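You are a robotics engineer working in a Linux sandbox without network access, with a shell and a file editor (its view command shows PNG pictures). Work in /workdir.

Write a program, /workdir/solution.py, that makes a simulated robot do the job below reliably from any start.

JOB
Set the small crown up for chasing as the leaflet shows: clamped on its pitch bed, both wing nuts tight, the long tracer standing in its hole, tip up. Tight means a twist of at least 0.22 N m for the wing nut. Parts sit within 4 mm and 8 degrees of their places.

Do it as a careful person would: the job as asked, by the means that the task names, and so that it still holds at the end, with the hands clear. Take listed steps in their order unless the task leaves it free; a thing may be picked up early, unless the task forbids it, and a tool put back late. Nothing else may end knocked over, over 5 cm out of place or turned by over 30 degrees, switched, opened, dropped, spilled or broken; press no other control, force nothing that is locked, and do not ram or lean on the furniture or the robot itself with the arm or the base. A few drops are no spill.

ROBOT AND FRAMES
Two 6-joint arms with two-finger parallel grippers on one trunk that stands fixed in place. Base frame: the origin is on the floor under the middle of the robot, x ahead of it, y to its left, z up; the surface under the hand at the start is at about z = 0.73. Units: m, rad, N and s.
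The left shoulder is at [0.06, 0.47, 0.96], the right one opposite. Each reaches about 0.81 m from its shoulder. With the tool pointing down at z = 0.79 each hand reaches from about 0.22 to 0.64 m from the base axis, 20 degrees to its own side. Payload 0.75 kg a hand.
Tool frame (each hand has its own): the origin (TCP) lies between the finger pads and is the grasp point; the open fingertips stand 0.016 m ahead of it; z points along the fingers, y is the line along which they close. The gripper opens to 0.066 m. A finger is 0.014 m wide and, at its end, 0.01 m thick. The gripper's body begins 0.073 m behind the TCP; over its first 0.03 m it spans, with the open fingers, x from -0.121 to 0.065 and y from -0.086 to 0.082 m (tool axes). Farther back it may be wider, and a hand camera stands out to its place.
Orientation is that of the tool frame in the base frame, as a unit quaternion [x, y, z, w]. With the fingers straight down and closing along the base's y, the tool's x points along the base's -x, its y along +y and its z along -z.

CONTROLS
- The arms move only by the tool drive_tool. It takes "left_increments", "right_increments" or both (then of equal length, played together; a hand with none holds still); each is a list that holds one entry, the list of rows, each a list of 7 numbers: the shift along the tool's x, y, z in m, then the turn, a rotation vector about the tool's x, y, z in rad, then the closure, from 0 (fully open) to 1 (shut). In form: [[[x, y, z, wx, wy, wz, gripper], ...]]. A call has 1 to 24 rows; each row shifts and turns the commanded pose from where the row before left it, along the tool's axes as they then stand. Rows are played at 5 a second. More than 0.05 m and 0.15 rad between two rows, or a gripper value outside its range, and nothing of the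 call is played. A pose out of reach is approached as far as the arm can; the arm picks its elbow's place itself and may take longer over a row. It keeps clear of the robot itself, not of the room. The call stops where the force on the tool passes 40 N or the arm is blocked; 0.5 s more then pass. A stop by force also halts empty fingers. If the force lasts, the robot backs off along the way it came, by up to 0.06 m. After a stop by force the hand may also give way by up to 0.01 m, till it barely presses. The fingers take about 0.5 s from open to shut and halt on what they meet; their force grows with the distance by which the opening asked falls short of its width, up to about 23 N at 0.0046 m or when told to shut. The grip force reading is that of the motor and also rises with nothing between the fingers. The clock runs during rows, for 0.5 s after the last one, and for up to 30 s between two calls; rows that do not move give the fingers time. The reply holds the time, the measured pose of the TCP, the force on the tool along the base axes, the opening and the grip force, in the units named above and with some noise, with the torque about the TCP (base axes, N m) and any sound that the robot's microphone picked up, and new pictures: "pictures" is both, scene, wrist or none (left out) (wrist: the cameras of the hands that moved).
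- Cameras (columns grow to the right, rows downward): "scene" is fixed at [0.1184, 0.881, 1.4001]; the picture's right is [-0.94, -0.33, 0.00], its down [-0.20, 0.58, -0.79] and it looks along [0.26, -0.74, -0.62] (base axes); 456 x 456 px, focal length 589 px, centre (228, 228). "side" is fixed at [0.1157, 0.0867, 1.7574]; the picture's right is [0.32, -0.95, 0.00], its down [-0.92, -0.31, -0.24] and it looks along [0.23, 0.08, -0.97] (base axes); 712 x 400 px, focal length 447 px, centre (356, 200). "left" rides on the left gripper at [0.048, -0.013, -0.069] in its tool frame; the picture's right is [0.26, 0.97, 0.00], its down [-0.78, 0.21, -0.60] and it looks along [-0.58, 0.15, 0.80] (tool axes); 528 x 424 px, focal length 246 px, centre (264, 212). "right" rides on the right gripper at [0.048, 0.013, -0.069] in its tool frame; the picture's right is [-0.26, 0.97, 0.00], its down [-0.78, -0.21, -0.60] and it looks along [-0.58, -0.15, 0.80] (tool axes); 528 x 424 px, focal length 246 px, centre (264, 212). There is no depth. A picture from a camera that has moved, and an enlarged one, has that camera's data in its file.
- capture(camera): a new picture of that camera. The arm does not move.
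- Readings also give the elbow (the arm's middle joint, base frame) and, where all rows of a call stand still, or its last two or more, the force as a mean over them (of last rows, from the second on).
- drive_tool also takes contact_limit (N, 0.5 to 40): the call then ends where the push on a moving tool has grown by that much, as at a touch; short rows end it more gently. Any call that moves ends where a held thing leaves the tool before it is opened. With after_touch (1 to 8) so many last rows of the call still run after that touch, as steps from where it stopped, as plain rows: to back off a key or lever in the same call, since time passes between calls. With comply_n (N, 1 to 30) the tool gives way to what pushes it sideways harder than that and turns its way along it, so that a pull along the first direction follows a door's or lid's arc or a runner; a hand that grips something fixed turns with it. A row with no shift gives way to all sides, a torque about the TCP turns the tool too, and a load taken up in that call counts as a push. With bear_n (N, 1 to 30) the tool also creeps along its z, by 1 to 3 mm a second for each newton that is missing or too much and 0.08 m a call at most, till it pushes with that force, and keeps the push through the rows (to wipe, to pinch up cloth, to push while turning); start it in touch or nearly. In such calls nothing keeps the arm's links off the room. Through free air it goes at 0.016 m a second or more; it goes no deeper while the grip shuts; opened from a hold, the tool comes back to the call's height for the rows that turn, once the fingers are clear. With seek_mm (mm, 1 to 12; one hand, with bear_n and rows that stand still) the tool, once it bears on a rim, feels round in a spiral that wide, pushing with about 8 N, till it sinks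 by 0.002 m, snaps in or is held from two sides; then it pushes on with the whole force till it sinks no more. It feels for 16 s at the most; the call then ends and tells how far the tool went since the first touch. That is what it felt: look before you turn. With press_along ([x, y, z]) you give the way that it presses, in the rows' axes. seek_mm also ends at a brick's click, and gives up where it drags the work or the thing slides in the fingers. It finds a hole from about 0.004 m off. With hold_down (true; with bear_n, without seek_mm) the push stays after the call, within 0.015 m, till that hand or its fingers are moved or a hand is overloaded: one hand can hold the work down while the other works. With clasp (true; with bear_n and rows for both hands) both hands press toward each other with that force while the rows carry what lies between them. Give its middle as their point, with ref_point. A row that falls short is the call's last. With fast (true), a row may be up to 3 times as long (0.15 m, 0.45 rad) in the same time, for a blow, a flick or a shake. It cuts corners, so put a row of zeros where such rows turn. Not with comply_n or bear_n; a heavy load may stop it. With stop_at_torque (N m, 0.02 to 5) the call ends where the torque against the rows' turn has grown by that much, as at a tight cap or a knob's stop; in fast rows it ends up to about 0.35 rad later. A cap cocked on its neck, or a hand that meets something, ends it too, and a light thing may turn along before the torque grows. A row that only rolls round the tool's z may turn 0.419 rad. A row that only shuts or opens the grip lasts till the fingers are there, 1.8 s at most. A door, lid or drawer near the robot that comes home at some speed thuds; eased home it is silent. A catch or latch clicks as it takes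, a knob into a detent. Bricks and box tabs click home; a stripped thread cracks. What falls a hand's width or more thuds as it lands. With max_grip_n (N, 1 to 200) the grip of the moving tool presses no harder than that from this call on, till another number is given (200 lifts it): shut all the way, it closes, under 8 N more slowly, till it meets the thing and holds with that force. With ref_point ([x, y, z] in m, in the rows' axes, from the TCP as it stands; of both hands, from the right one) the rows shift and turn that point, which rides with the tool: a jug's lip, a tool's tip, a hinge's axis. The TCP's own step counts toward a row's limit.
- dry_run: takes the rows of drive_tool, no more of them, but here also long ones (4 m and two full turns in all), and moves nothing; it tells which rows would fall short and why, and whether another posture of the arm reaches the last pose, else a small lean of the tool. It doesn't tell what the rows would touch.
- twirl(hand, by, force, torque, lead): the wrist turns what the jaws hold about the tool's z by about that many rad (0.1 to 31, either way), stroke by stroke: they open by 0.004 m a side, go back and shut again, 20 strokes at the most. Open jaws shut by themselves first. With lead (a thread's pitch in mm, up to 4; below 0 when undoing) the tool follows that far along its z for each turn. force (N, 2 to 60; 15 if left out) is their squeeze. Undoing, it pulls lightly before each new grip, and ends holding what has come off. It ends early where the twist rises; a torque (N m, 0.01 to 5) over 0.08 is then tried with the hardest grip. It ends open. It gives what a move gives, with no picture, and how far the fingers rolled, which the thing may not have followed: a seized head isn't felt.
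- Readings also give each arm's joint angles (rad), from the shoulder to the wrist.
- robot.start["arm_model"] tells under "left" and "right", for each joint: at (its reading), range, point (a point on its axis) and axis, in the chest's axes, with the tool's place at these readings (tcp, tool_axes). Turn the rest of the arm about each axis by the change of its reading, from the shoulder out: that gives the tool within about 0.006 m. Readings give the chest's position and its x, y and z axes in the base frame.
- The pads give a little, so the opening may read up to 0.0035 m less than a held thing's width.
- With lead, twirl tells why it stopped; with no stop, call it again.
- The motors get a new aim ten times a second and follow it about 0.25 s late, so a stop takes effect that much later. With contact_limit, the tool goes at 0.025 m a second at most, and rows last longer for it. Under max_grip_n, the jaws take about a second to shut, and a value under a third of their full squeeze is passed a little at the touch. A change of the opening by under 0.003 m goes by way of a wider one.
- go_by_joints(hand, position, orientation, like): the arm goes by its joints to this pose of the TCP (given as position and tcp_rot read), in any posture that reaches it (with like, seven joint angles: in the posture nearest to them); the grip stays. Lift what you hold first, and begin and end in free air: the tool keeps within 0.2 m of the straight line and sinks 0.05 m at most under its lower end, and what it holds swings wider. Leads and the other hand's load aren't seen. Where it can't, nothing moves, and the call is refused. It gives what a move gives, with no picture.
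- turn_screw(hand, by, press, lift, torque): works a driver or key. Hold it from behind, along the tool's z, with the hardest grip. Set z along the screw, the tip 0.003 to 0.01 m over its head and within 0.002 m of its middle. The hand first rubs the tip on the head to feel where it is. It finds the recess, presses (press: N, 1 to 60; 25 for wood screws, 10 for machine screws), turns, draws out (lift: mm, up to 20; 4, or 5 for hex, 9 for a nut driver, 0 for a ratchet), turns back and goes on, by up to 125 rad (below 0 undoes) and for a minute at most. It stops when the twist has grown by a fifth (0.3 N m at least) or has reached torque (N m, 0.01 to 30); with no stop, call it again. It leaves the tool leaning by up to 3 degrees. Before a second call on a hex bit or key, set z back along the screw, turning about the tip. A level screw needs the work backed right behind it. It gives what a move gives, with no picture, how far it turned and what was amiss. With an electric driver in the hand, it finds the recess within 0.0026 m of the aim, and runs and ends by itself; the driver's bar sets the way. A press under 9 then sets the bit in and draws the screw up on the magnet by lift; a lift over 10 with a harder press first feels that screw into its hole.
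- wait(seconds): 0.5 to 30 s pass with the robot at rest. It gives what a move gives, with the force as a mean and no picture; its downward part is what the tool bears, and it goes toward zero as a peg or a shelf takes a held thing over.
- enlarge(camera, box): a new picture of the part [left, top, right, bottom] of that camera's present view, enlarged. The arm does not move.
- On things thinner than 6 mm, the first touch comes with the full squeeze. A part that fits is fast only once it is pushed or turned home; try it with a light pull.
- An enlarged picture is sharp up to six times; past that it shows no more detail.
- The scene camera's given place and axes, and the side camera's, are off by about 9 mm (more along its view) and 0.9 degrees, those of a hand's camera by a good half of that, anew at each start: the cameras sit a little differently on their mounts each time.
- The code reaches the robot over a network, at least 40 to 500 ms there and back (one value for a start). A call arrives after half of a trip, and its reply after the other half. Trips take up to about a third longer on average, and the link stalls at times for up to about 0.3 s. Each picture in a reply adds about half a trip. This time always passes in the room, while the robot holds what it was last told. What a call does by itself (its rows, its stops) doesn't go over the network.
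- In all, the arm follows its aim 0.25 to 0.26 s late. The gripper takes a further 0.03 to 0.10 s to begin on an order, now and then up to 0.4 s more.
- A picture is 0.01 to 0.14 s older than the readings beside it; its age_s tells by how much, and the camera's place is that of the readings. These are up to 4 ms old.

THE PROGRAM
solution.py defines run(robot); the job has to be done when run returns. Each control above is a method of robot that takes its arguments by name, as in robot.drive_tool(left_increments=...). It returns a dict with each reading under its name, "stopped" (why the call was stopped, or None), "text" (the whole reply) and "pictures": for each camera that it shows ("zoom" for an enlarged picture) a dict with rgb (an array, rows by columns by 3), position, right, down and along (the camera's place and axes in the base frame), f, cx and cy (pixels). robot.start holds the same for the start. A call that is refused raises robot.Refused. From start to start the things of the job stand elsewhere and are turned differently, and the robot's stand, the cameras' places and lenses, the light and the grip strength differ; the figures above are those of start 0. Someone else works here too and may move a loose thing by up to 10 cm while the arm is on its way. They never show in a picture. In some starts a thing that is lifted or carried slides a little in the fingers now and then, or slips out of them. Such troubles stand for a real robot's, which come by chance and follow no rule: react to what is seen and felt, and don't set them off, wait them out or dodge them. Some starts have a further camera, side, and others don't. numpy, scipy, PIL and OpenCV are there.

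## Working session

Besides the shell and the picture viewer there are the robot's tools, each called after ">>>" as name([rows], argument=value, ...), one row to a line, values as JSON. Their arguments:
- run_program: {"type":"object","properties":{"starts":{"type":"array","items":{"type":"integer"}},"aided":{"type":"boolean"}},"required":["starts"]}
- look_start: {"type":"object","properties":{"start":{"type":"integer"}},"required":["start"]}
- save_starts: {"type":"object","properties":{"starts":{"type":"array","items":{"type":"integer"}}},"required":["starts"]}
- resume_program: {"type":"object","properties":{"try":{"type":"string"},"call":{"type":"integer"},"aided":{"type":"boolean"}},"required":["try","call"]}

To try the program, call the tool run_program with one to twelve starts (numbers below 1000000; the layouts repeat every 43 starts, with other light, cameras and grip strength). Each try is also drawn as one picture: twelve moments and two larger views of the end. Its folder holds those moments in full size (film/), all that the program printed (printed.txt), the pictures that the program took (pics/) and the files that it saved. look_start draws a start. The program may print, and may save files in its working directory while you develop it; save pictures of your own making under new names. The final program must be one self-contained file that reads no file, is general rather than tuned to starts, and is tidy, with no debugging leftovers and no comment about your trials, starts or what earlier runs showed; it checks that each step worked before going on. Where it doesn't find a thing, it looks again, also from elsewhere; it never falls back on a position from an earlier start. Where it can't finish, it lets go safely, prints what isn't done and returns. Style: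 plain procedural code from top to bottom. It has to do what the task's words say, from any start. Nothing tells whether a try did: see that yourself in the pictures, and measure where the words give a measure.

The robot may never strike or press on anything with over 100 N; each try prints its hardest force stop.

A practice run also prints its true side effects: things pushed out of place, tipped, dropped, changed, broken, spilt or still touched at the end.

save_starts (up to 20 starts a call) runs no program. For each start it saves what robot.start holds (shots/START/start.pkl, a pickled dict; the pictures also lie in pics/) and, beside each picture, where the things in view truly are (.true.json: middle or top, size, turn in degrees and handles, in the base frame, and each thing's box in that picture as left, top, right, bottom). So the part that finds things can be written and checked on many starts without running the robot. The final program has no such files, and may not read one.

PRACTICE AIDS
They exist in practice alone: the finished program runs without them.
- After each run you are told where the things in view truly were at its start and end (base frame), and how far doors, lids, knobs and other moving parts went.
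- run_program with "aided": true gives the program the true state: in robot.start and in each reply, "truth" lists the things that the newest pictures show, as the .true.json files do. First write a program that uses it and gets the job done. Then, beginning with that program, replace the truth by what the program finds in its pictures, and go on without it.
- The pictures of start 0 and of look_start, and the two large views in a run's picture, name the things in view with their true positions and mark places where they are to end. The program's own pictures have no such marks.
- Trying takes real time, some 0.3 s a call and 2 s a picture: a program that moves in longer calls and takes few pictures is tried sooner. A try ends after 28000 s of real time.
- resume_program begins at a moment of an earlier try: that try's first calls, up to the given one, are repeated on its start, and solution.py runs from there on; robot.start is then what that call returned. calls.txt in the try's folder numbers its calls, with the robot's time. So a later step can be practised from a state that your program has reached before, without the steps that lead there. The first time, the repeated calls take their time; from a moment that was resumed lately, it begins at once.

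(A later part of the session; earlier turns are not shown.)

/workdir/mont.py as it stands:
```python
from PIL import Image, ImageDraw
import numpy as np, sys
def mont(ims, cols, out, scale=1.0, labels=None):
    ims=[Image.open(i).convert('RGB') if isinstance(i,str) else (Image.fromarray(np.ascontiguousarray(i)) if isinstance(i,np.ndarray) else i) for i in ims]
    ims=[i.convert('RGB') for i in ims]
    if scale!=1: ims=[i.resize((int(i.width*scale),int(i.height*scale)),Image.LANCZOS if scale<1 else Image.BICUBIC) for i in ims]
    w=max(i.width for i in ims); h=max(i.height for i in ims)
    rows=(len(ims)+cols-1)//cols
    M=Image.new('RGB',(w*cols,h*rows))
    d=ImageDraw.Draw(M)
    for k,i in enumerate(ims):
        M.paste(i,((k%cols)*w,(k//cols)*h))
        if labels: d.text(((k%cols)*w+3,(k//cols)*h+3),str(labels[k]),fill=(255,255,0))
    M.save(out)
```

```bash
cd /workdir; cat src/j_plan.py src/k_handle.py src/l_nuts.py src/y_job.py src/z_main.py
```

```text
# ---------------------------------------------------------------- planning grasps and places in between

HOVER, MOVE_COST, BASE_TOP = 0.045, 3.0, 0.0316


def open_gap(grasp, letting_go=False):
    return min(grasp['width'] + 0.006, 0.066) if letting_go else grasp['gap']


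def reach_costs(hand, tools):
    """How awkward these tool poses, and the hovers over them, are for the arm; infinite where it cannot take them."""
    lean = np.arccos(np.clip(-tools[..., 2, 2], -1, 1))
    costs = np.where(lean < 62 * DEG, (lean / 0.7) ** 2, np.inf)
    for height in (0, HOVER):
        reached = costs < np.inf
        angles = angles_for(hand, shift(z=height) @ tools[reached])
        margin = np.minimum(angles - LOWEST, HIGHEST - angles)
        strain = (np.clip(1 - margin / (0.2, 0.2, 0.35, 0.2, 0.3, 0.3), 0, None) ** 2).sum(-1)
        costs[reached] += np.where((margin > 0.03).all(-1), 0.6 * strain, np.inf)
    return costs


def room_cost(pose, gap, parts):
    """How cramped the open hand is in this pose and on its way there; infinite where it would touch something."""
    points = hand_skin(gap)
    tips = points[:, 2] > 0.005
    points = apply(pose, points)
    below = min(clearance(points[tips] + (0, 0, rise), parts) - (rise > 0) * 0.002 for rise in (0, 0.006, 0.02))
    around = min(clearance(points[~tips] + (0, 0, rise), parts) for rise in (0, 0.015, 0.03))
    if below < 0.0003 or around < 0.003:
        return np.inf
    return max(1 - below / 0.003, 0) ** 2 + 2 * max(1 - around / 0.012, 0) ** 2


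def resting_places(thing, pose):
    """Poses in which the part, from this one, could be put down on the board or the base, clear of everything else."""
    spots = [(x, y, 0) for x in np.arange(-0.12, 0.19, 0.03) for y in np.arange(-0.33, 0.34, 0.03)]
    spots += [(x, y, BASE_TOP) for x in (-0.06, -0.03, 0, 0.03, 0.06) for y in (-0.055, -0.07, -0.085, -0.1)
              if np.hypot(x, y + 0.085) > 0.025 or thing['kind'] != 'nut']
    corners = np.array(oblong(*((-half, half) for half in thing['footprint']), 0))
    points = shape_skin(thing['shape'])
    parts = obstacles(thing)
    around = {z: [part for part in parts if part[2][2] > z + 0.002] for z in (0, BASE_TOP)}
    rests = [rest for k, rest in enumerate(thing['rests']) if k == 0 or rest[2, :3] @ pose[2, :3] > 0.7]
    if thing['kind'] == 'nut' and len(rests) > 1:
        rests[0] = ON_RIM
    places = []
    for spot in spots:
        low, high = ((-0.077, -0.115), (0.077, -0.037)) if spot[2] else ((-0.135, -0.355), (0.205, 0.355))
        for place in turns(shift(*spot), 12):
            under = apply(place, corners)[:, :2]
            if (under > low).all() and (under < high).all():
                places += [place @ rest for rest in rests
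                           if clearance(apply(place @ rest, points), around[spot[2]], 0.013) > 0.012]
    return places


def cheapest_way(costs, goals):
    """The cheapest chain of (pose, hand and grasp, next pose) from pose 0 to one of the poses 1 to `goals`."""
    to_go = np.full(len(costs), np.inf)
    to_go[1:goals + 1] = 0
    stages = []
    for _ in range(3 if len(costs) > goals + 1 else 1):
        setting = costs + to_go[:, None]
        setting[0] = np.inf
        target = setting.argmin(0)
        taking = costs + setting.min(0) + MOVE_COST
        stages.append((taking.argmin(1), target))
        to_go = taking.min(1)
        to_go[1:goals + 1] = 0
    way, at = [], 0
    for grasp, target in reversed(stages):
        if at == 0 or at > goals:
            way.append((at, grasp[at], target[grasp[at]]))
            at = way[-1][2]
    return to_go[0], way


def floor_costs(thing, places):
    """How cramped each grasp is, in each of these resting places, by the top that the part rests on alone."""
    costs, points = {}, shape_skin(thing['shape'])
    for pose in places:
        if tuple(pose[2].round(4)) not in costs:
            top = shift(z=BASE_TOP * (apply(pose, points)[:, 2].min() > 0.02))
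            floor = placed_parts([block((-900, 900), (-900, 900), (-90, 0))], top)
            costs[tuple(pose[2].round(4))] = [room_cost(pose @ grasp['tool'], grasp['gap'], floor)
                                              for grasp in thing['grasps']]
    return [costs[tuple(pose[2].round(4))] for pose in places]


def plan(thing, goals, hands=HANDS, shunned=()):
    """The hand, the grasp and the pose for the part's next move toward one of the goals, and whether that is a goal."""
    grasps, parts, best = thing['grasps'], obstacles(thing), None
    for staged in (False, True):
        places = resting_places(thing, thing['pose']) if staged else []
        poses = np.array([thing['pose'], *goals, *places])
        tools = poses[:, None] @ np.array([grasp['tool'] for grasp in grasps])
        tools[0] = [thing['pose'] @ grasp['approach'] for grasp in grasps]
        rooms = np.array([[0.0] * len(grasps)] * (1 + len(goals)) + floor_costs(thing, places))
        costs = np.stack([reach_costs(hand, tools) + rooms + [grasp['cost'] / 2 for grasp in grasps]
                          for hand in HANDS], 1)
        at_goal = costs[1:len(goals) + 1]
        at_goal *= 2
        at_goal[:, [hand not in hands for hand in HANDS]] = np.inf
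        at_goal[..., [grasp['rough'] for grasp in grasps]] = np.inf
        for hand, grasp in shunned:
            costs[0, HANDS.index(hand), grasp] += 1.5
        known = set()
        for _ in range(1500):
            cost, way = cheapest_way(costs.reshape(len(poses), -1), len(goals))
            new = {(pose, k % len(grasps)) for start, k, end in way for pose in (start, end)} - known
            if not new or cost == np.inf:
                break
            known |= new
            for pose, k in new:
                room = room_cost(tools[pose, k], open_gap(grasps[k], 0 < pose <= len(goals)), parts)
                costs[pose, :, k] += max(room - rooms[pose, k], 0)
        if cost < np.inf and not new:
            _, k, end = way[0]
            best = dict(hand=HANDS[k // len(grasps)], grasp=k % len(grasps), pose=poses[end], last=end <= len(goals),
                        cost=cost)
            if cost < 2 * MOVE_COST + 0.3:
                break
    return best


# ---------------------------------------------------------------- picking up and putting down

EMPTY = 0.0012


def rise(hand, by=HOVER):
    slide(hand, shift(z=by) @ tool(hand), 0.008, rest=1)


def held_pose(hand):
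    return tool(hand) @ ARMS[hand]['held']['in_hand']


def still_held(hand):
    """Tells whether the fingers still hold their part; notes if it has to be looked for, or has turned in them."""
    thing, gap = ARMS[hand]['held'], NOW[hand + '_finger_gap']
    if thing is not None and gap < EMPTY:
        thing['last'] = middle_of(thing, held_pose(hand)) * (1, 1, 0) + (0, 0, 0.015)
        ARMS[hand]['held'] = None
    elif thing is not None and abs(gap - thing['grasp']['width']) > 0.007:
        thing['grasp'] = dict(thing['grasp'], width=gap, rough=True)
    return ARMS[hand]['held'] is not None


def check_held(hand, view=None):
    """Finds anew how the held part sits in the fingers; tells whether that could be seen."""
    if not still_held(hand) or ARMS[hand]['held']['grasp']['rough']:
        return False
    view = view or snap(hand)
    thing, pinch = ARMS[hand]['held'], view['tool'] @ shift(*PINCH)
    spread = spread_of(view['tool'], (3, 1, 3), (5, 6, 6) if thing['kind'] == 'nut' else (2, 6, 2))
    near = close_up(hand, view, corners_of(thing, view['tool'] @ thing['in_hand']), min(thing['zoom'], 2))
    for shifts, swings in (((0,), (0,)), ((-0.005, 0, 0.005), (-36, -24, -12, 0, 12, 24, 36))):
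        starts = [pinch @ shift(x, 0, z) @ spin(1, swing * DEG) @ shift(*-PINCH) @ thing['in_hand']
                  for x in shifts for z in shifts for swing in swings]
        fits = match(view, thing, starts, spread, (16, 8, 4, 3))
        score, pose = match(near, thing, [pose for _, pose in fits[:3]], spread, (12, 6, 4, 3))[0]
        if score > thing['sure']:
            break
    if score > 0.7 * thing['sure']:
        thing['in_hand'] = inv(view['tool']) @ pose
    return score > 0.7 * thing['sure']


def take(hand, thing, grasp):
    """Picks the part up; tells whether it is in the hand."""
    arm = ARMS[hand]
    park(OTHER[hand])
    arm['grip'] = grip_for(grasp['gap'])
    if not travel(hand, shift(z=HOVER) @ thing['pose'] @ grasp['approach']) or not confirm(hand, thing):
        return False
    goal = thing['pose'] @ grasp['approach']
    if not has_room(hand, goal, grasp['gap'], thing):
        return False
    slide(hand, shift(z=0.021) @ goal, 0.008, rest=1)
    if lower(hand, goal, PINCH) > 0.0035:
        rise(hand)
        look_round(goal[:3, 3])
        return False
    set_grip(hand, 1.0)
    gap = NOW[hand + '_finger_gap']
    if gap < EMPTY or not (grasp['rough'] or -0.005 < gap - grasp['width'] < 0.004):
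        set_grip(hand, grip_for(grasp['gap']))
        rise(hand)
        forget(thing)
        return False
    off = to_pose(to_six(inv(tool(hand)) @ goal) * (1, 0, 1, 0, 1, 0))
    thing.update(in_hand=off @ inv(grasp['tool']), grasp=grasp, taken=thing['pose'], pose=None, seated=False)
    arm['held'] = thing
    rise(hand)
    return still_held(hand)


def has_room(hand, pose, gap, but=None):
    """Whether the arm reaches this pose of the tool, and the hover over it, without pressing on anything."""
    return (in_range(angles_for(hand, np.array([pose, shift(z=HOVER) @ pose]))).all()
            and clearance(apply(pose, hand_skin(gap)), obstacles(but)) > -0.002)


def let_go(hand):
    """Opens the fingers as far as there is room, and lifts the hand off."""
    thing, gap = ARMS[hand]['held'], ARMS[hand]['held']['grasp']['gap']
    if clearance(apply(tool(hand), hand_skin(gap)), obstacles()) < 0:
        gap = open_gap(thing['grasp'], True)
    thing['pose'], ARMS[hand]['held'] = held_pose(hand), None
    set_grip(hand, grip_for(gap))
    rise(hand)


def carry_over(hand, poses):
    """Carries the held part over the first of the poses that suits the way it sits in the fingers; returns that."""
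    thing, gap = ARMS[hand]['held'], NOW[hand + '_finger_gap']
    for _ in range(3):
        if not still_held(hand) or thing['grasp']['rough']:
            return None
        pose = next((pose for pose in poses if has_room(hand, pose @ inv(thing['in_hand']), gap)), None)
        if pose is None:
            return None
        if travel(hand, shift(z=HOVER) @ pose @ inv(thing['in_hand'])):
            before, view = thing['in_hand'], snap(hand)
            sight_base(hand, view)
            if not check_held(hand, view):
                return None
            change = between(before, thing['in_hand'])
            if norm(change[:3]) < 0.004 and norm(change[3:]) < 5 * DEG:
                return pose
    return None


def sink(hand, pose, mouth=0.0):
    """Lowers the held part from over a pose, letting it be guided below the mouth; returns how far above it stays."""
    thing = ARMS[hand]['held']
    goal = pose @ inv(thing['in_hand'])
    slide(hand, shift(z=max(mouth + 0.016, 0.021)) @ goal, 0.008, rest=1)
    return lower(hand, shift(z=-0.001) @ goal, apply(thing['in_hand'], thing['foot']), mouth - 0.004,
                 thing['play'] + 0.0015 if mouth else np.inf) - 0.001


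def put_down(hand, pose=None):
    """Lays the held part down: in this pose if it can, else where it came from or in the nearest free place."""
    thing = ARMS[hand]['held']
    places = sorted(resting_places(thing, thing['taken']), key=lambda place: norm(between(thing['taken'], place)))
    places = [thing['taken'], *places] if pose is None else [pose, thing['taken'], *places]
    for _ in range(4):
        gap, grip = NOW[hand + '_finger_gap'], inv(thing['in_hand'])
        pose = next((pose for pose in places if has_room(hand, shift(z=0.003) @ pose @ grip, gap)), thing['taken'])
        arrived = travel(hand, shift(z=HOVER) @ pose @ grip)
        check_held(hand)
        if arrived and still_held(hand) and sink(hand, pose) < 0.008 or not still_held(hand):
            break
        rise(hand, 0.02)
        places = [place for place in places if norm(place[:3, 3] - pose[:3, 3]) > 0.05]
    else:
        sink(hand, shift(z=-0.1) @ held_pose(hand))
    if still_held(hand):
        let_go(hand)
        thing['pose'] = pose
        if thing['grasp']['rough']:
            forget(thing)


def is_at(thing, pose, goal, play=0.003):
    """Whether the part in this pose sits in the goal, or no more than `play` straight over it."""
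    off = apply(pose, thing['marks']) - apply(goal, thing['marks'])
    return norm(off[:, :2]).max() < thing['leeway'] and -0.004 < off[:, 2].min() and off[:, 2].max() < play


def is_seated(hand, thing, goals):
    """Looks from where the hand is whether the part sits in the first of the goals, or in another one."""
    thing.update(pose=goals[0], seated=True)
    thing['seated'] = confirm(hand, thing, goals[1:]) and any(is_at(thing, thing['pose'], goal) for goal in goals)
    return thing['seated']


def insert(hand, goals):
    """Sets the held part into the first goal that suits, and lets go; tells whether it is seen to sit there."""
    thing = ARMS[hand]['held']
    for x, y in ((0, 0), (0, 0), (1, 0), (-1, 0), (0, 1), (0, -1)):
        pose = carry_over(hand, goals)
        if pose is None:
            break
        left = sink(hand, shift(x * 0.0012, y * 0.0012) @ pose, thing['mouth'])
        check_held(hand)
        if still_held(hand) and not thing['grasp']['rough'] and is_at(thing, held_pose(hand), pose, thing['play']):
            let_go(hand)
            return is_seated(hand, thing, [pose, *goals])
        rise(hand, HOVER - left)
    if still_held(hand) or norm(thing['last'] - middle_of(thing, goals[0]) * (1, 1, 0)) > 0.035:
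        return False
    set_grip(hand, 0.0)
    return is_seated(hand, thing, goals)


def seat(thing, goals, hands=HANDS):
    """Brings the part into one of its goals by as many moves as it takes; returns the hand that did it, or None."""
    shunned = []
    for _ in range(14):
        if not find([thing]):
            return None
        move = plan(thing, goals, hands, shunned)
        if move is None:
            look_round(middle_of(thing, thing['pose']))
            move = thing['pose'] is not None and plan(thing, goals, hands, shunned)
            if not move:
                return None
        hand, lay = move['hand'], thing['pose']
        if not take(hand, thing, thing['grasps'][move['grasp']]):
            if thing['pose'] is not None and norm(between(lay, thing['pose'])[:3]) < 0.005:
                shunned.append((hand, move['grasp']))
        elif not (check_held(hand) and move['last']):
            if still_held(hand):
                put_down(hand, None if move['last'] else move['pose'])
        elif insert(hand, sorted(goals, key=lambda goal: norm(between(goal, move['pose'])))):
            return hand
        elif still_held(hand):
            shunned.append((hand, move['grasp']))
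            put_down(hand)
    return None


# ---------------------------------------------------------------- turning the wing nuts

# The fingers stand as a loose cage on both sides of the wings, and the wrist sweeps these round half a turn a stroke.
CAGE, WIDE, STROKE_END, CAGE_POINT = 0.023, 0.054, 2.9, (0, 0, 0.011)
NUT_STARTED, NUT_HOME, TIGHT = 0.1225, 0.1146, 0.46


def twist(hand):
    """The torque against a clockwise turn of the wrist, its own friction included."""
    return -np.array(NOW[hand + '_torque']) @ read_tool(hand)[:3, 2]


def wrist_angle(hand):
    return SIDE[hand] * read_angles(hand)[5]


def turning_pose(hand, nut_pose):
    """The pose, as upright as the arm allows and square to the wings, from which a stroke begins; None if too far."""
    place = nut_pose[:3, 3]
    for lean in np.arange(0, 23, 2) * DEG:
        tips = max(place[2] + 0.007, 0.118 + 0.027 * np.sin(lean))
        pose = shift(*place[:2], tips + 0.005) @ spin(2, heading(hand, place)) @ spin(1, -lean) @ DOWN
        pose = pose @ shift(z=-CAGE_POINT[2])
        angles = angles_for(hand, pose)
        if in_range(angles) and angles[2] > 0.62:
            wings, angle = nut_pose[:3, 0] @ pose[:3, :2], SIDE[hand] * angles[5]
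            return pose @ spin(2, (angle + np.arctan2(wings[1], wings[0]) + 2.6) % np.pi - 2.6 - angle)
    return None


def see_nut(hand, nut, stud):
    """Finds the nut's height and the way of its wings; tells whether it is still upright on its stud."""
    view = snap(hand)
    starts = [shift(*stud, nut['pose'][2, 3]) @ spin(2, angle * DEG) for angle in range(0, 180, 15)]
    fits = match(view, nut, starts, spread_of(np.eye(4), (1, 1, 1.5), (1.5, 1.5, 10)), (16, 8, 4, 3))
    score, pose = fits[0]
    if score > 0.8 * nut['sure'] and norm(pose[:2, 3] - stud) < 0.003:
        nut['pose'] = shift(*stud, pose[2, 3]) @ spin(2, np.arctan2(pose[1, 0], pose[0, 0]))
    return score > 0.8 * nut['sure'] and norm(pose[:2, 3] - stud) < 0.003


def stroke(hand, step):
    """Sweeps the wings round, in small steps once they resist; returns the twist that they resisted with."""
    set_grip(hand, grip_for(CAGE))
    roll(hand, wrist_angle(hand) + 0.35)
    free = twist(hand)
    roll(hand, STROKE_END, step, stop_at_torque=0.18)
    while twist(hand) - free < TIGHT and wrist_angle(hand) < STROKE_END - 0.1:
        if not play(hand, [ARMS[hand]['aim'] @ spin(2, 0.08)], rest=1):
            break
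    resisted = twist(hand) - free
    if resisted > 0.15:
        roll(hand, wrist_angle(hand) - 0.15)
    set_grip(hand, grip_for(WIDE))
    return resisted


def tighten(hand, nut, stud):
    """Turns the nut down its stud till it is tight; tells whether it is."""
    park(OTHER[hand])
    ARMS[hand]['grip'] = grip_for(WIDE)
    if not travel(hand, turning_pose(hand, nut['pose']) @ shift(z=-HOVER)) or not see_nut(hand, nut, stud):
        return False
    slide(hand, shift(z=0.021) @ turning_pose(hand, nut['pose']), 0.008, rest=1)
    lower(hand, turning_pose(hand, nut['pose']), CAGE_POINT)
    tight = False
    for _ in range(24):
        resisted = stroke(hand, 0.17 if nut['pose'][2, 3] > NUT_HOME + 0.0012 else 0.09)
        roll(hand, wrist_angle(hand) - 3.9 if wrist_angle(hand) > 1.3 else -2.6)
        if not see_nut(hand, nut, stud):
            break
        if resisted >= TIGHT:
            tight = abs(nut['pose'][2, 3] - NUT_HOME) < 0.0015
            break
        pose = turning_pose(hand, nut['pose'])
        angle = SIDE[hand] * angles_for(hand, pose)[5]
        if abs(angle - wrist_angle(hand)) > 0.1:
            roll(hand, angle)
        settle(hand, pose @ spin(2, wrist_angle(hand) - angle), 0.002, 2, CAGE_POINT)
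    rise(hand)
    return tight


def fasten(stud):
    """Puts a loose nut on this stud and tightens it; returns the hand and the nut, or None."""
    goals = turns(shift(*stud, NUT_STARTED), 24)
    hands = [hand for hand in HANDS if turning_pose(hand, shift(*stud, NUT_HOME)) is not None]
    loose = [thing for thing in THINGS.values() if thing['kind'] == 'nut' and not thing['seated']]
    if not hands:
        return None
    find(loose)
    nut = min(loose, key=lambda nut: np.inf if nut['pose'] is None else norm(nut['pose'][:2, 3] - stud))
    for _ in range(4):
        hand = seat(nut, goals, hands)
        if hand is None:
            return None
        for _ in range(2):
            if tighten(hand, nut, stud):
                return hand, nut
            if not confirm(hand, nut) or nut['pose'][2, 3] > NUT_STARTED - 0.001:
                break
        else:
            return None
        nut['seated'] = False
    return None


# ---------------------------------------------------------------- the job

GOALS = {'bed': [shift(0, 0.0245, 0.0237)], 'crown': [shift(0, 0.0198, 0.0702) @ spin(2, 90 * DEG) @ LYING],
         'bar': turns(shift(0, 0.046, 0.103), 2), 'tracer': turns(shift(0, -0.085, 0.0583), 2)}


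def get_ready(start):
    """Finds the base, learns the arms' errors and finds the loose parts; returns what went wrong, or None."""
    set_up_arms(start)
    THINGS.clear()
    for name in ('bed', 'crown', 'bar', 'nut', 'other nut', 'tracer'):
        new_thing(name, name.split()[-1])
    if not find_base(start):
        return 'the clamp was not found'
    if not all(calibrate(hand) for hand in HANDS):
        return 'the clamp was not seen well enough'
    find(list(THINGS.values()))
    return None


def clamp_crown():
    """Steps 2 to 4 of the leaflet; returns what went wrong, or None."""
    for name in ('bed', 'crown', 'bar'):
        if seat(THINGS[name], GOALS[name]) is None:
            return f'the {name} is not in its place'
    return None


def fasten_nuts():
    """Step 5 of the leaflet; returns what went wrong, or None."""
    studs = np.array(STUDS) * MM
    first = fasten(studs[1])
    if first is None or fasten(studs[0]) is None:
        return 'a wing nut is not on its stud and tight'
    return None if tighten(*first, studs[1]) else 'the first wing nut has come loose'


def stand_tracer():
    """Step 6 of the leaflet; returns what went wrong, or None."""
    return None if seat(THINGS['tracer'], GOALS['tracer']) else 'the tracer does not stand in its hole'


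def run(robot):
    ROBOT['robot'] = robot
    try:
        fault = get_ready(robot.start) or clamp_crown() or fasten_nuts() or stand_tracer()
    except robot.Refused as refusal:
        fault = f'a call was refused ({refusal})'
    for hand in HANDS:
        if still_held(hand):
            put_down(hand)
        park(hand)
    print(f'Not finished: {fault}.' if fault else 'The crown is set up for chasing.')
```

```bash
cd /workdir; cat build.sh exp/harness.py exp/aid.py exp/full.py
```

```text
#!/bin/bash
# usage: build.sh [main file]
cd /workdir; cat src/[a-y]_*.py ${@:-src/z_main.py} > solution.py
python3 -c "import ast;ast.parse(open('solution.py').read())" && wc -l solution.py


# ================= dev harness
import pickle, time, os, traceback, warnings
warnings.simplefilter('ignore')
np.set_printoptions(precision=2, suppress=True, linewidth=200)
LOG = []; COUNT = {'n': 0}; VIEWS = []; TRUTH = {}
_call = call
def call(control, **a):
    r = _call(control, **a); COUNT['n'] += 1
    LOG.append((control, a, {k: v for k, v in r.items() if k != 'pictures'}))
    if r.get('stopped'): print('  [%d %s] STOP' % (COUNT['n'], control), r['stopped'])
    if r.get('truth'): TRUTH['last'] = r['truth']
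    return r
_read_view = read_view
def read_view(hand, picture):
    v = _read_view(hand, picture)
    VIEWS.append(dict(new=1, hand=hand, n=COUNT['n'], rgb=picture['rgb'], f=picture['f'], cx=picture['cx'], cy=picture['cy'], shot=v['shot'], gap=NOW[hand + '_finger_gap'], errors=ARMS[hand]['errors'].copy(), foot=ARMS[hand]['foot'].copy(), board=v['board'], mount=ARMS[hand]['mount'],
        things={k: (None if t['pose'] is None else t['pose'].copy()) for k, t in THINGS.items()}, truth=TRUTH.get('last'),
        held=None if ARMS[hand]['held'] is None else (ARMS[hand]['held']['name'], ARMS[hand]['held']['in_hand'].copy())))
    return v
def checkpoint(name):
    pickle.dump((ARMS, THINGS, {k: v for k, v in NOW.items() if k != 'pictures'}, COUNT['n'], TRUTH), open(f'ck_{name}.pkl', 'wb'))
    print('CK', name, 'call', COUNT['n'])
def restore(path):
    a, t, n, COUNT['n'], tr = pickle.load(open('/workdir/runs/' + path, 'rb'))
    ARMS.update(a); THINGS.update(t); NOW.update(n); TRUTH.update(tr)
def fmt(pose):
    return '%s %s' % ((pose[:3, 3] * 1e3).round(1), Rotation.from_matrix(pose[:3, :3]).as_euler('xyz', degrees=True).round(1))
def show(hand, tag=''):
    print(tag, '#%d t%.0f' % (COUNT['n'], NOW['clock']), fmt(tool(hand) @ inv(DOWN)), 'F', NOW[hand + '_force'], 'T', NOW[hand + '_torque'], 'gap', NOW[hand + '_finger_gap'], NOW[hand + '_gripper_force'])
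_print = print; OUT = []
def print(*a):
    if not OUT: OUT.append(open('dev.txt', 'w', buffering=1))
    _print(*a, file=OUT[0])
    if str(a[0]).startswith(('RESULT', 'Traceback')): _print(*a)
def run(robot):
    ROBOT['robot'] = robot
    if robot.start.get('truth'): TRUTH['start'] = TRUTH['last'] = robot.start['truth']
    try:
        main(robot)
    except Exception:
        print(traceback.format_exc())
    for v in VIEWS: v['rgb'] = cv2.imencode('.png', v['rgb'])[1]
    pickle.dump((LOG, VIEWS), open('log.pkl', 'wb'))
def tpose(t):
    c=[u for u in TRUTH['start'] if u['name']=='chasing clamp'][0]['centre']
    A=shift(*(np.array(t['centre'])-[c[0],c[1],.745])); y=t.get('yaw',0)*DEG
    k={'pitch bed':'bed','clamp bar':'bar','wing nut':'nut','long tracer':'tracer','small pitch-filled crown':'crown'}.get(t['name'])
    return k,A
def tr(thing,pose=None):
    if 'start' not in TRUTH or not any(u['name']=='chasing clamp' for u in TRUTH['start']): return ''
    c=[(tpose(t)[1][:3,3],t) for t in TRUTH['last'] if tpose(t)[0]==thing['kind']]
    if not c: return 'T none'
    m=middle_of(thing,pose) if pose is not None else thing['last'] if thing['last'] is not None else np.zeros(3)
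    p,t=min(c,key=lambda a:norm(a[0]-m))
    return 'T%s y%s t%s'%((p*1e3).round().astype(int) if pose is None else ((m-p)*1e3).round(1),t.get('yaw'),t.get('tilt'))
def P(*a): print('#%d'%COUNT['n'],*a)
def tag(name):
    if VIEWS: VIEWS[-1].setdefault('tags',[]).append(name)
LAST={}
_match=match
def match(view,thing,*a):
    r=_match(view,thing,*a); LAST['score']=r[0][0] if r else 0; LAST['pose']=r[0][1] if r else None; return r
_refit=refit
def refit(hand,view,thing,fits):
    r=_refit(hand,view,thing,fits); LAST['score'],LAST['pose']=r[1:]; return r
_study=study
def study(hand,view,thing,place):
    r=_study(hand,view,thing,place); tag('study '+thing['name']); VIEWS[-1]['fit']=(thing['kind'],LAST['pose'])
    P(' study',thing['name'],'s%.2f'%LAST['score'],'NONE %s'%(place*1e3).round() if r is None else fmt(r),tr(thing,r)); return r
_confirm=confirm
def confirm(hand,thing,*o):
    a=thing['pose']; r=_confirm(hand,thing,*o); tag('confirm '+thing['name']); VIEWS[-1]['fit']=(thing['kind'],LAST['pose']); d=between(a,LAST['pose'])
    P(' confirm',thing['name'],r or 'FAIL','s%.2f'%LAST['score'],'moved',(d[:3]*1e3).round(1),(d[3:]/DEG).round(1),tr(thing,thing['pose'])); return r
_ch=check_held
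def check_held(hand,view=None):
    t=ARMS[hand]['held']
    if t is None: return _ch(hand,view)
    a=t['in_hand'].copy(); ok=_ch(hand,view)
    if t['grasp']['rough']: P('  rough gap',NOW[hand+'_finger_gap'],tr(t,tool(hand)@t['in_hand'])); return ok
    tag('held '+t['name']); VIEWS[-1]['fit']=(t['kind'],LAST['pose'])
    d=between(a,t['in_hand']); P('  held',ok or 'FAIL','s%.2f'%LAST['score'],'moved',(d[:3]*1e3).round(1),(d[3:]/DEG).round(1),'gap',NOW[hand+'_finger_gap'],'at',fmt(tool(hand)@t['in_hand']),tr(t,tool(hand)@t['in_hand'])); return ok
_sh=still_held
def still_held(hand):
    t=ARMS[hand]['held']; r=_sh(hand)
    if t is not None and not r: P('  LOST',t['name'],(t['last']*1e3).round())
    return r
_sb=sight_base
def sight_base(hand,view):
    c=view['camera'].copy(); ok=_sb(hand,view)
    if ARMS[hand]['held'] is not None: P('  sight',hand,ok,(between(c,view['camera'])*1e3).round(1))
    return ok
_lo=lower
def lower(hand,goal,point,*a,**k):
    n=COUNT['n']; m=_lo(hand,goal,point,*a,**k)
    P('  lower',COUNT['n']-n,((apply(tool(hand),point)-apply(goal,point))*1e3).round(1),(between(goal,tool(hand))[3:]/DEG).round(1),'F',NOW[hand+'_force']); return m
_plan=plan
def plan(thing,*a):
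    t0=time.time(); p=_plan(thing,*a); P('plan',thing['name'],p and (p['hand'],'g%d w%d%s l%d>%d'%(p['grasp'],thing['grasps'][p['grasp']]['width']*1e3,'R'*thing['grasps'][p['grasp']]['rough'],*[round(np.arccos(np.clip(-(Q@thing['grasps'][p['grasp']]['tool'])[2,2],-1,1))/DEG) for Q in (thing['pose'],p['pose'])]),fmt(p['pose']),bool(p['last']),round(float(p['cost']),1)),'%.1fs'%(time.time()-t0)); return p
_take=take
def take(hand,thing,grasp):
    r=_take(hand,thing,grasp)
    if not r: P(' TAKE FAILED',thing['name'],NOW[hand+'_finger_gap'])
    return r
_travel=travel
def travel(hand,goal,**k):
    n=COUNT['n']; r=_travel(hand,goal,**k)
    if not r: P(' TRAVEL FAILED',hand,fmt(goal@inv(DOWN)),angles_for(hand,goal),'no route' if n==COUNT['n'] else NOW['text'][-200:] if not NOW['stopped'] else '')
    return r
_put_down=put_down
def put_down(hand,pose=None):
    P(' put_down','BACK' if pose is None else ''); return _put_down(hand,pose)
_seat=seat
def seat(thing,*a):
    r=_seat(thing,*a); P('SEAT',thing['name'],r or 'FAILED','t',NOW['clock']); checkpoint(thing['name'].replace(' ','_')); return r
_stroke=stroke
def stroke(hand,*k):
    a=wrist_angle(hand); p=(apply(tool(hand),CAGE_POINT)*1e3).round(1); r=_stroke(hand,*k); LAST['stroke']='stroke %s %.2f>%.2f tw %.2f'%(p,a,wrist_angle(hand),r); return r
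_see_nut=see_nut
def see_nut(hand,nut,stud):
    r=_see_nut(hand,nut,stud); tag('see '+nut['name']); VIEWS[-1]['fit']=('nut',LAST['pose'])
    P('  ',LAST.pop('stroke',''),'see',r or 'FAIL','s%.2f'%LAST['score'],fmt(LAST['pose']),tr(nut,nut['pose'])); return r
_tighten=tighten
def tighten(hand,nut,stud):
    r=_tighten(hand,nut,stud); P('TIGHTEN',nut['name'],r or 'FAILED','t',NOW['clock']); checkpoint('tight_'+nut['name'].replace(' ','_')); return r
_wiggle=wiggle
def wiggle(hand):
    z=tool(hand)[2,3]; _wiggle(hand); P('   wiggle sank %.1f'%((z-tool(hand)[2,3])*1e3),NOW[hand+'_force'])
def main(robot):
    fault = get_ready(robot.start); checkpoint('ready')
    fault = fault or clamp_crown() or fasten_nuts() or stand_tracer()
    for hand in HANDS: park(hand)
    print('RESULT', fault, 'calls', COUNT['n'], 't', NOW['clock'])
```

```bash
cd /workdir; cp -r src src_bak8; for s in 77 52; do echo ==== $s; grep -nE "plan|FAIL|LOST|SEAT|TIGHTEN|STOP|wiggle|BACK|RESULT" runs/038_start$s/dev.txt | cut -c1-190 | tail -32; done
```

```text
==== 77
158:#643 plan tracer ('right', 'g43 w9 l49>40', '[  0.  -85.   58.3] [  0.   0. 180.]', True, 6.8) 1.6s
159:#646  confirm tracer FAIL s0.23 moved [-0.3  0.2 -1.1] [ 0.1  1.  -0.1] T[-31 -84  37] y-121.0 t90
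160:#646  TAKE FAILED tracer 0.0302
162:#649 plan tracer ('right', 'g43 w9 l49>40', '[  0.  -85.   58.3] [  0.   0. 180.]', True, 7.0) 2.2s
163:#652  confirm tracer FAIL s0.25 moved [-0.3  0.3 -0.9] [ 0.2  1.1 -0.1] T[-31 -84  37] y-121.0 t90
164:#652  TAKE FAILED tracer 0.0302
166:#655 plan tracer ('right', 'g43 w9 l49>40', '[  0.  -85.   58.3] [  0.   0. 180.]', True, 6.9) 1.4s
167:#658  confirm tracer FAIL s0.24 moved [-0.4  0.4 -1.1] [ 0.1  1.  -0.1] T[-31 -84  37] y-121.0 t90
168:#658  TAKE FAILED tracer 0.0301
170:#661 plan tracer ('right', 'g43 w9 l49>40', '[  0.  -85.   58.3] [  0.   0. 180.]', True, 6.9) 2.1s
171:#664  confirm tracer FAIL s0.24 moved [-0.3  0.6 -0.9] [ 0.2  0.8 -0.2] T[-31 -84  37] y-121.0 t90
172:#664  TAKE FAILED tracer 0.0301
174:#667 plan tracer ('right', 'g43 w9 l49>40', '[  0.  -85.   58.3] [  0.   0. 180.]', True, 6.9) 1.3s
175:#670  confirm tracer FAIL s0.24 moved [-0.4  0.3 -1. ] [ 0.2  0.9 -0.1] T[-31 -84  37] y-121.0 t90
176:#670  TAKE FAILED tracer 0.0299
178:#673 plan tracer ('right', 'g43 w9 l49>40', '[  0.  -85.   58.3] [  0.   0. 180.]', True, 6.9) 1.7s
179:#676  confirm tracer FAIL s0.25 moved [ 0.1  0.2 -1. ] [ 0.2  0.9 -0.1] T[-31 -84  37] y-121.0 t90
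180:#676  TAKE FAILED tracer 0.0299
182:#679 plan tracer ('right', 'g43 w9 l49>40', '[  0.  -85.   58.3] [  0.   0. 180.]', True, 6.9) 2.2s
183:#682  confirm tracer FAIL s0.24 moved [-0.2  0.1 -1.1] [ 0.3  0.7 -0.1] T[-31 -84  37] y-121.0 t90
184:#682  TAKE FAILED tracer 0.03
186:#685 plan tracer ('right', 'g43 w9 l49>40', '[  0.  -85.   58.3] [  0.   0. 180.]', True, 6.9) 1.9s
187:#688  confirm tracer FAIL s0.23 moved [ 0.1 -0.1 -1.1] [ 0.3  0.9 -0.1] T[-31 -84  37] y-121.0 t90
188:#688  TAKE FAILED tracer 0.0302
190:#691 plan tracer ('right', 'g43 w9 l49>40', '[  0.  -85.   58.3] [  0.   0. 180.]', True, 6.9) 1.3s
191:#694  confirm tracer FAIL s0.25 moved [-0.3  0.4 -1. ] [ 0.1  0.9 -0.1] T[-31 -84  37] y-121.0 t90
192:#694  TAKE FAILED tracer 0.0301
194:#697 plan tracer ('right', 'g43 w9 l49>40', '[  0.  -85.   58.3] [  0.   0. 180.]', True, 6.9) 2.1s
195:#700  confirm tracer FAIL s0.22 moved [-0.3  0.2 -0.9] [ 0.3  0.9 -0.1] T[-31 -84  37] y-121.0 t90
196:#700  TAKE FAILED tracer 0.0301
197:#700 SEAT tracer FAILED t 1033.1
199:RESULT the tracer does not stand in its hole calls 701 t 1039.5
==== 52
147:#583 plan tracer ('right', 'g43 w9 l49>40', '[  0.  -85.   58.3] [0. 0. 0.]', True, 6.9) 1.8s
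148:#586  confirm tracer FAIL s0.22 moved [-1.2  0.7 -0.6] [ 0.3  0.8 -0.1] T[-32 -84  37] y-120.0 t90
149:#586  TAKE FAILED tracer 0.0301
151:#589 plan tracer ('right', 'g43 w9 l49>40', '[  0.  -85.   58.3] [0. 0. 0.]', True, 6.9) 2.0s
152:#592  confirm tracer FAIL s0.23 moved [-1.   1.  -1.1] [ 0.4  0.8 -0.1] T[-32 -84  37] y-120.0 t90
153:#592  TAKE FAILED tracer 0.0299
155:#595 plan tracer ('right', 'g43 w9 l49>40', '[  0.  -85.   58.3] [0. 0. 0.]', True, 7.0) 4.3s
156:#598  confirm tracer FAIL s0.21 moved [-1.6  0.9 -0.5] [ 0.5  0.9 -0.1] T[-32 -84  37] y-120.0 t90
157:#598  TAKE FAILED tracer 0.0302
159:#601 plan tracer ('right', 'g43 w9 l49>40', '[  0.  -85.   58.3] [0. 0. 0.]', True, 7.0) 2.1s
160:#604  confirm tracer FAIL s0.24 moved [-1.4  0.8 -0.5] [ 0.3  1.  -0.1] T[-32 -84  37] y-120.0 t90
161:#604  TAKE FAILED tracer 0.0298
163:#607 plan tracer ('right', 'g43 w9 l49>40', '[  0.  -85.   58.3] [0. 0. 0.]', True, 7.0) 2.3s
164:#610  confirm tracer FAIL s0.20 moved [-1.5  0.5 -0.5] [ 0.4  0.7 -0.1] T[-32 -84  37] y-120.0 t90
165:#610  TAKE FAILED tracer 0.0301
167:#613 plan tracer ('right', 'g43 w9 l49>40', '[  0.  -85.   58.3] [0. 0. 0.]', True, 7.0) 2.7s
168:#616  confirm tracer FAIL s0.24 moved [-1.2  0.6 -0.5] [ 0.2  0.9 -0. ] T[-32 -84  37] y-120.0 t90
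169:#616  TAKE FAILED tracer 0.0301
171:#619 plan tracer ('right', 'g43 w9 l49>40', '[  0.  -85.   58.3] [0. 0. 0.]', True, 6.9) 2.1s
172:#622  confirm tracer FAIL s0.20 moved [-1.4  0.7 -0.9] [ 0.3  0.9 -0.1] T[-32 -84  37] y-120.0 t90
173:#622  TAKE FAILED tracer 0.0301
175:#625 plan tracer ('right', 'g43 w9 l49>40', '[  0.  -85.   58.3] [0. 0. 0.]', True, 6.9) 1.3s
176:#628  confirm tracer FAIL s0.21 moved [-1.2  0.9 -0.7] [ 0.3  0.8 -0.1] T[-32 -84  37] y-120.0 t90
177:#628  TAKE FAILED tracer 0.0302
179:#631 plan tracer ('right', 'g43 w9 l49>40', '[  0.  -85.   58.3] [0. 0. 0.]', True, 7.0) 1.8s
180:#634  confirm tracer FAIL s0.21 moved [-1.5  0.7 -0.9] [ 0.5  0.8 -0. ] T[-32 -84  37] y-120.0 t90
181:#634  TAKE FAILED tracer 0.0301
183:#637 plan tracer ('right', 'g43 w9 l49>40', '[  0.  -85.   58.3] [0. 0. 0.]', True, 7.0) 1.3s
184:#640  confirm tracer FAIL s0.21 moved [-1.3  0.7 -0.5] [ 0.3  0.8 -0.1] T[-32 -84  37] y-120.0 t90
185:#640  TAKE FAILED tracer 0.0299
186:#640 SEAT tracer FAILED t 1023.8
188:RESULT the tracer does not stand in its hole calls 641 t 1030.2
```

```bash
cd /workdir; sed -n 140,162p runs/038_start77/dev.txt | cut -c1-220; cat vw.py; cat dev.py; python3 vw.py 038_start77 646 648
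```

```text
#594  confirm tracer True s0.62 moved [ 0.4 -0.1  0.1] [1.1 0.5 0.2] T[ 0.3 -0.5 -1.4] y-90.0 t90
#603   lower 8 [ 0.1 -0.1 -0.7] [-0.3 -0.4 -0.1] F [-0.3, 0.4, 2.2]
#607   held True s0.69 moved [-1.6  0.6 -3.3] [ 0.3 -2.2 -0.5] gap 0.0091 at [ 129.9 -286.    61.7] [-13.4  88.3 -12.8] T[2.1 0.  1.7] y-90.0 t91
#607  put_down 
#610   held True s0.80 moved [-0.1 -0.3  1.9] [-1.6  0.2 -0. ] gap 0.0091 at [-31.3 -83.6  78.3] [95.8 88.2 66.2] T[ 1.9 -0.7  1.3] y-120.0 t92
#622   lower 11 [1.2 1.1 1.8] [-0.2 -0.3 -0.4] F [-3.4, -4.3, 8.1]
#624 plan tracer ('right', 'g43 w9 l50>40', '[  0.  -85.   58.3] [  0.   0. 180.]', True, 7.0) 2.3s
#628  confirm tracer FAIL s0.22 moved [-1.8  2.  -1. ] [-0.2  0.  -1.4] T[-31 -84  37] y-121.0 t90
#628  TAKE FAILED tracer 0.0297
#631  study tracer s0.74 [-31.3 -83.2  36.7] [  8.3  88.9 -23.2] T[-0.1  0.7 -0.3] y-121.0 t90
#631 plan tracer ('right', 'g43 w9 l49>40', '[  0.  -85.   58.3] [  0.   0. 180.]', True, 6.9) 2.0s
#634  confirm tracer FAIL s0.25 moved [-0.3  0.3 -1. ] [ 0.1  1.1 -0. ] T[-31 -84  37] y-121.0 t90
#634  TAKE FAILED tracer 0.0298
#637  study tracer s0.73 [-31.  -83.1  36.8] [  1.6  89.  -29.8] T[ 0.2  0.8 -0.2] y-121.0 t90
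#637 plan tracer ('right', 'g43 w9 l49>40', '[  0.  -85.   58.3] [  0.   0. 180.]', True, 6.9) 1.6s
#640  confirm tracer FAIL s0.23 moved [-0.4  0.1 -1.2] [ 0.2  0.9 -0.1] T[-31 -84  37] y-121.0 t90
#640  TAKE FAILED tracer 0.0299
#643  study tracer s0.74 [-31.2 -83.2  36.9] [  5.1  89.  -26.3] T[-0.   0.7 -0.1] y-121.0 t90
#643 plan tracer ('right', 'g43 w9 l49>40', '[  0.  -85.   58.3] [  0.   0. 180.]', True, 6.8) 1.6s
#646  confirm tracer FAIL s0.23 moved [-0.3  0.2 -1.1] [ 0.1  1.  -0.1] T[-31 -84  37] y-121.0 t90
#646  TAKE FAILED tracer 0.0302
#649  study tracer s0.75 [-31.3 -83.3  36.6] [ 10.8  88.9 -20.6] T[-0.1  0.6 -0.4] y-121.0 t90
#649 plan tracer ('right', 'g43 w9 l49>40', '[  0.  -85.   58.3] [  0.   0. 180.]', True, 7.0) 2.2s
"""vw.py run n [n ...]: the views taken at these calls, with the fit drawn (plain view before a zoom too)"""
from dev import *
L,V=load(sys.argv[1]); ims=[];lab=[]
for n in map(int,sys.argv[2:]):
    k=max(i for i,v in enumerate(V) if v['n']<=n); v=V[k]
    for u in ([V[k-1]] if v['f']>300 else [])+[v]:
        w=revive(u); f=v.get('fit')
        w['rgb']=255*(np.clip(w['rgb'],0,255)/255)**.7
        ims.append(cv2.resize(overlay(w,[(KINDS[f[0]]['shape'],f[1])] if f and f[1] is not None else []),(528,424))); lab.append('%d %s'%(u['n'],v.get('tags','')))
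mont(ims,4 if len(ims)>6 else 3 if len(ims)!=4 else 2,'pics/m.png',.75 if len(ims)>6 else 1,labels=lab)
import glob,os,pickle,sys
for f in sorted(glob.glob('/workdir/src/[a-y]_*.py')): exec(compile(open(f).read(),f,'exec'))
from mont import mont
from plot import plot
import devlib as dl
from vis0 import pics
np.set_printoptions(precision=3,suppress=True,linewidth=200)
def overlay(view,items,scale=1,cols=((0,255,0),(255,0,255),(0,255,255),(255,255,0),(255,0,0))):
    im=cv2.resize(np.clip(view['rgb'],0,255).astype(np.uint8),None,fx=scale,fy=scale,interpolation=cv2.INTER_CUBIC)
    for k,(shape,pose) in enumerate(items):
        px=edge_points(view,shape,pose,3/scale)[0]
        for u,v in np.round((px+.5)*scale-.5).astype(int): im[v,u]=cols[k%len(cols)]
    return im
def offline_calib(s,n=None):
    """calibrate ARMS from cams.pkl sightings of start s"""
    out=pickle.load(open('cams.pkl','rb'))[s]
    st=pickle.load(open(f'shots/{s}/start.pkl','rb')); set_up_arms(st); B=out[0]['B']
    for h in HANDS:
        ARMS[h]['foot']=inv(B)@ARMS[h]['foot']
        for o in [o for o in out if o['h']==h and o['sc']>.68 and o['n']>200][:n]:
            C=shift(*-ARMS[h]['shoulder'])@B@o['C0']
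            w=np.linalg.inv(np.linalg.inv(o['info'])+WOBBLE)
            ARMS[h]['sightings'].append(((o['q'],inv(links(h,o['q'])[-1])@C),o['C'],w))
        learn_errors(h); learn_errors(h)
def offview(p):
    h=p['cam']; NOW.update(p['r']); q=read_angles(h)
    return make_view(p,true_camera(h,(q,inv(links(h,q)[-1])@read_camera(h,p)),ARMS[h]['errors']))
import fit0
def sheet(p,C,O,U,V,ur,vr,res=.0002,grid=.01,gam=.6): return fit0.sheet(p,C,O,U,V,ur,vr,res,grid,gam)
def offview(p):
    h=p['cam']; NOW.update(p['r']); q=read_angles(h)
    v=make_view(p,true_camera(h,(q,inv(links(h,q)[-1])@read_camera(h,p)),ARMS[h]['errors']))
    v['hiding']=fingers_at(v['camera']@inv(mount(h)),NOW[h+'_finger_gap']); return v
def true_poses(s,th=None):
    from tab2 import truth
    c=[t for t in truth(s) if t['name']=='chasing clamp'][0]['centre']; out=[]
    for t in th or truth(s):
        A=shift(*(np.array(t['centre'])-[c[0],c[1],.745])); y=t.get('yaw',0)*DEG
        if t['name']=='pitch bed': out.append(('bed',A@spin(2,y+90*DEG)@shift(z=-.015)))
        if t['name']=='clamp bar': out.append(('bar',A@spin(2,y+90*DEG)@shift(z=-.0045)))
        if t['name']=='wing nut': out.append(('nut',A@spin(2,y)@shift(z=-.011)))
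        if t['name']=='long tracer': out.append(('tracer',A@spin(1,90*DEG)))
        if t['name'].startswith('small pitch'): out.append(('crown',A@spin(2,y)@spin(0,-90*DEG)))
    return out
SHAPES=dict(bed=BED,bar=BAR,nut=NUT,tracer=TRACER,crown=CROWN)
def crop(v,shape,pose,size=300,pad=1.15,gam=.7,extra=[]):
    px=project(v,apply(pose,np.vstack([p['corners'] for p in shape]))); c=(px.min(0)+px.max(0))/2; k=size/((px.max(0)-px.min(0)).max()*pad)
    M=np.array([[k,0,size/2-k*c[0]],[0,k,size/2-k*c[1]]])
    w=dict(v,rgb=255*(np.clip(cv2.warpAffine(v['rgb'],M,(size,size),flags=cv2.INTER_CUBIC),0,255)/255)**gam,f=v['f']*k,centre=v['centre']*k+M[:,2])
    return overlay(w,[(shape,pose)]+extra)
def load(run):
    L,V=pickle.load(open(f'/workdir/runs/{run}/log.pkl','rb'))
    for v in V:
        if v['rgb'].ndim<3: v['rgb']=cv2.imdecode(v['rgb'],1)
    return L,V
def revive(V,late=None,old=False):
    """view from a harness record; late = record whose calibration is used"""
    h=V['hand']; C=late or V
    ARMS.setdefault(h,dict(held=None)).update(errors=C['errors'],foot=C['foot'],mount=V['mount'],board=V['board'],held=None); ARMS.setdefault(OTHER[h],dict(held=None))
    NOW[h+'_finger_gap']=V['gap']; v=make_view(V,None); v['shot']=V['shot']; aim_view(h,v); v['board']=V['board'].copy()
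    if not V.get('new'): v['board'][1]-=v['board'][0]
    return v
def rect(v,frame,xs,ys,res=.00025,gam=.6,grid_=.01):
    P=apply(frame,grid(xs,ys,0,res)); im=255*(np.clip(sample(v['rgb'],project(v,P)),0,255)/255)**gam
    im=np.ascontiguousarray(im.astype(np.uint8))
    if grid_:
        for x in np.arange(np.ceil(xs[0]/grid_),xs[1]/grid_):
            for y in np.arange(np.ceil(ys[0]/grid_),ys[1]/grid_):
                cv2.circle(im,(int(round((y*grid_-ys[0])/res)),int(round((x*grid_-xs[0])/res))),2 if x==0 or y==0 else 1,(0,255,0) if x==0 or y==0 else (255,255,0),-1)
    return im
```

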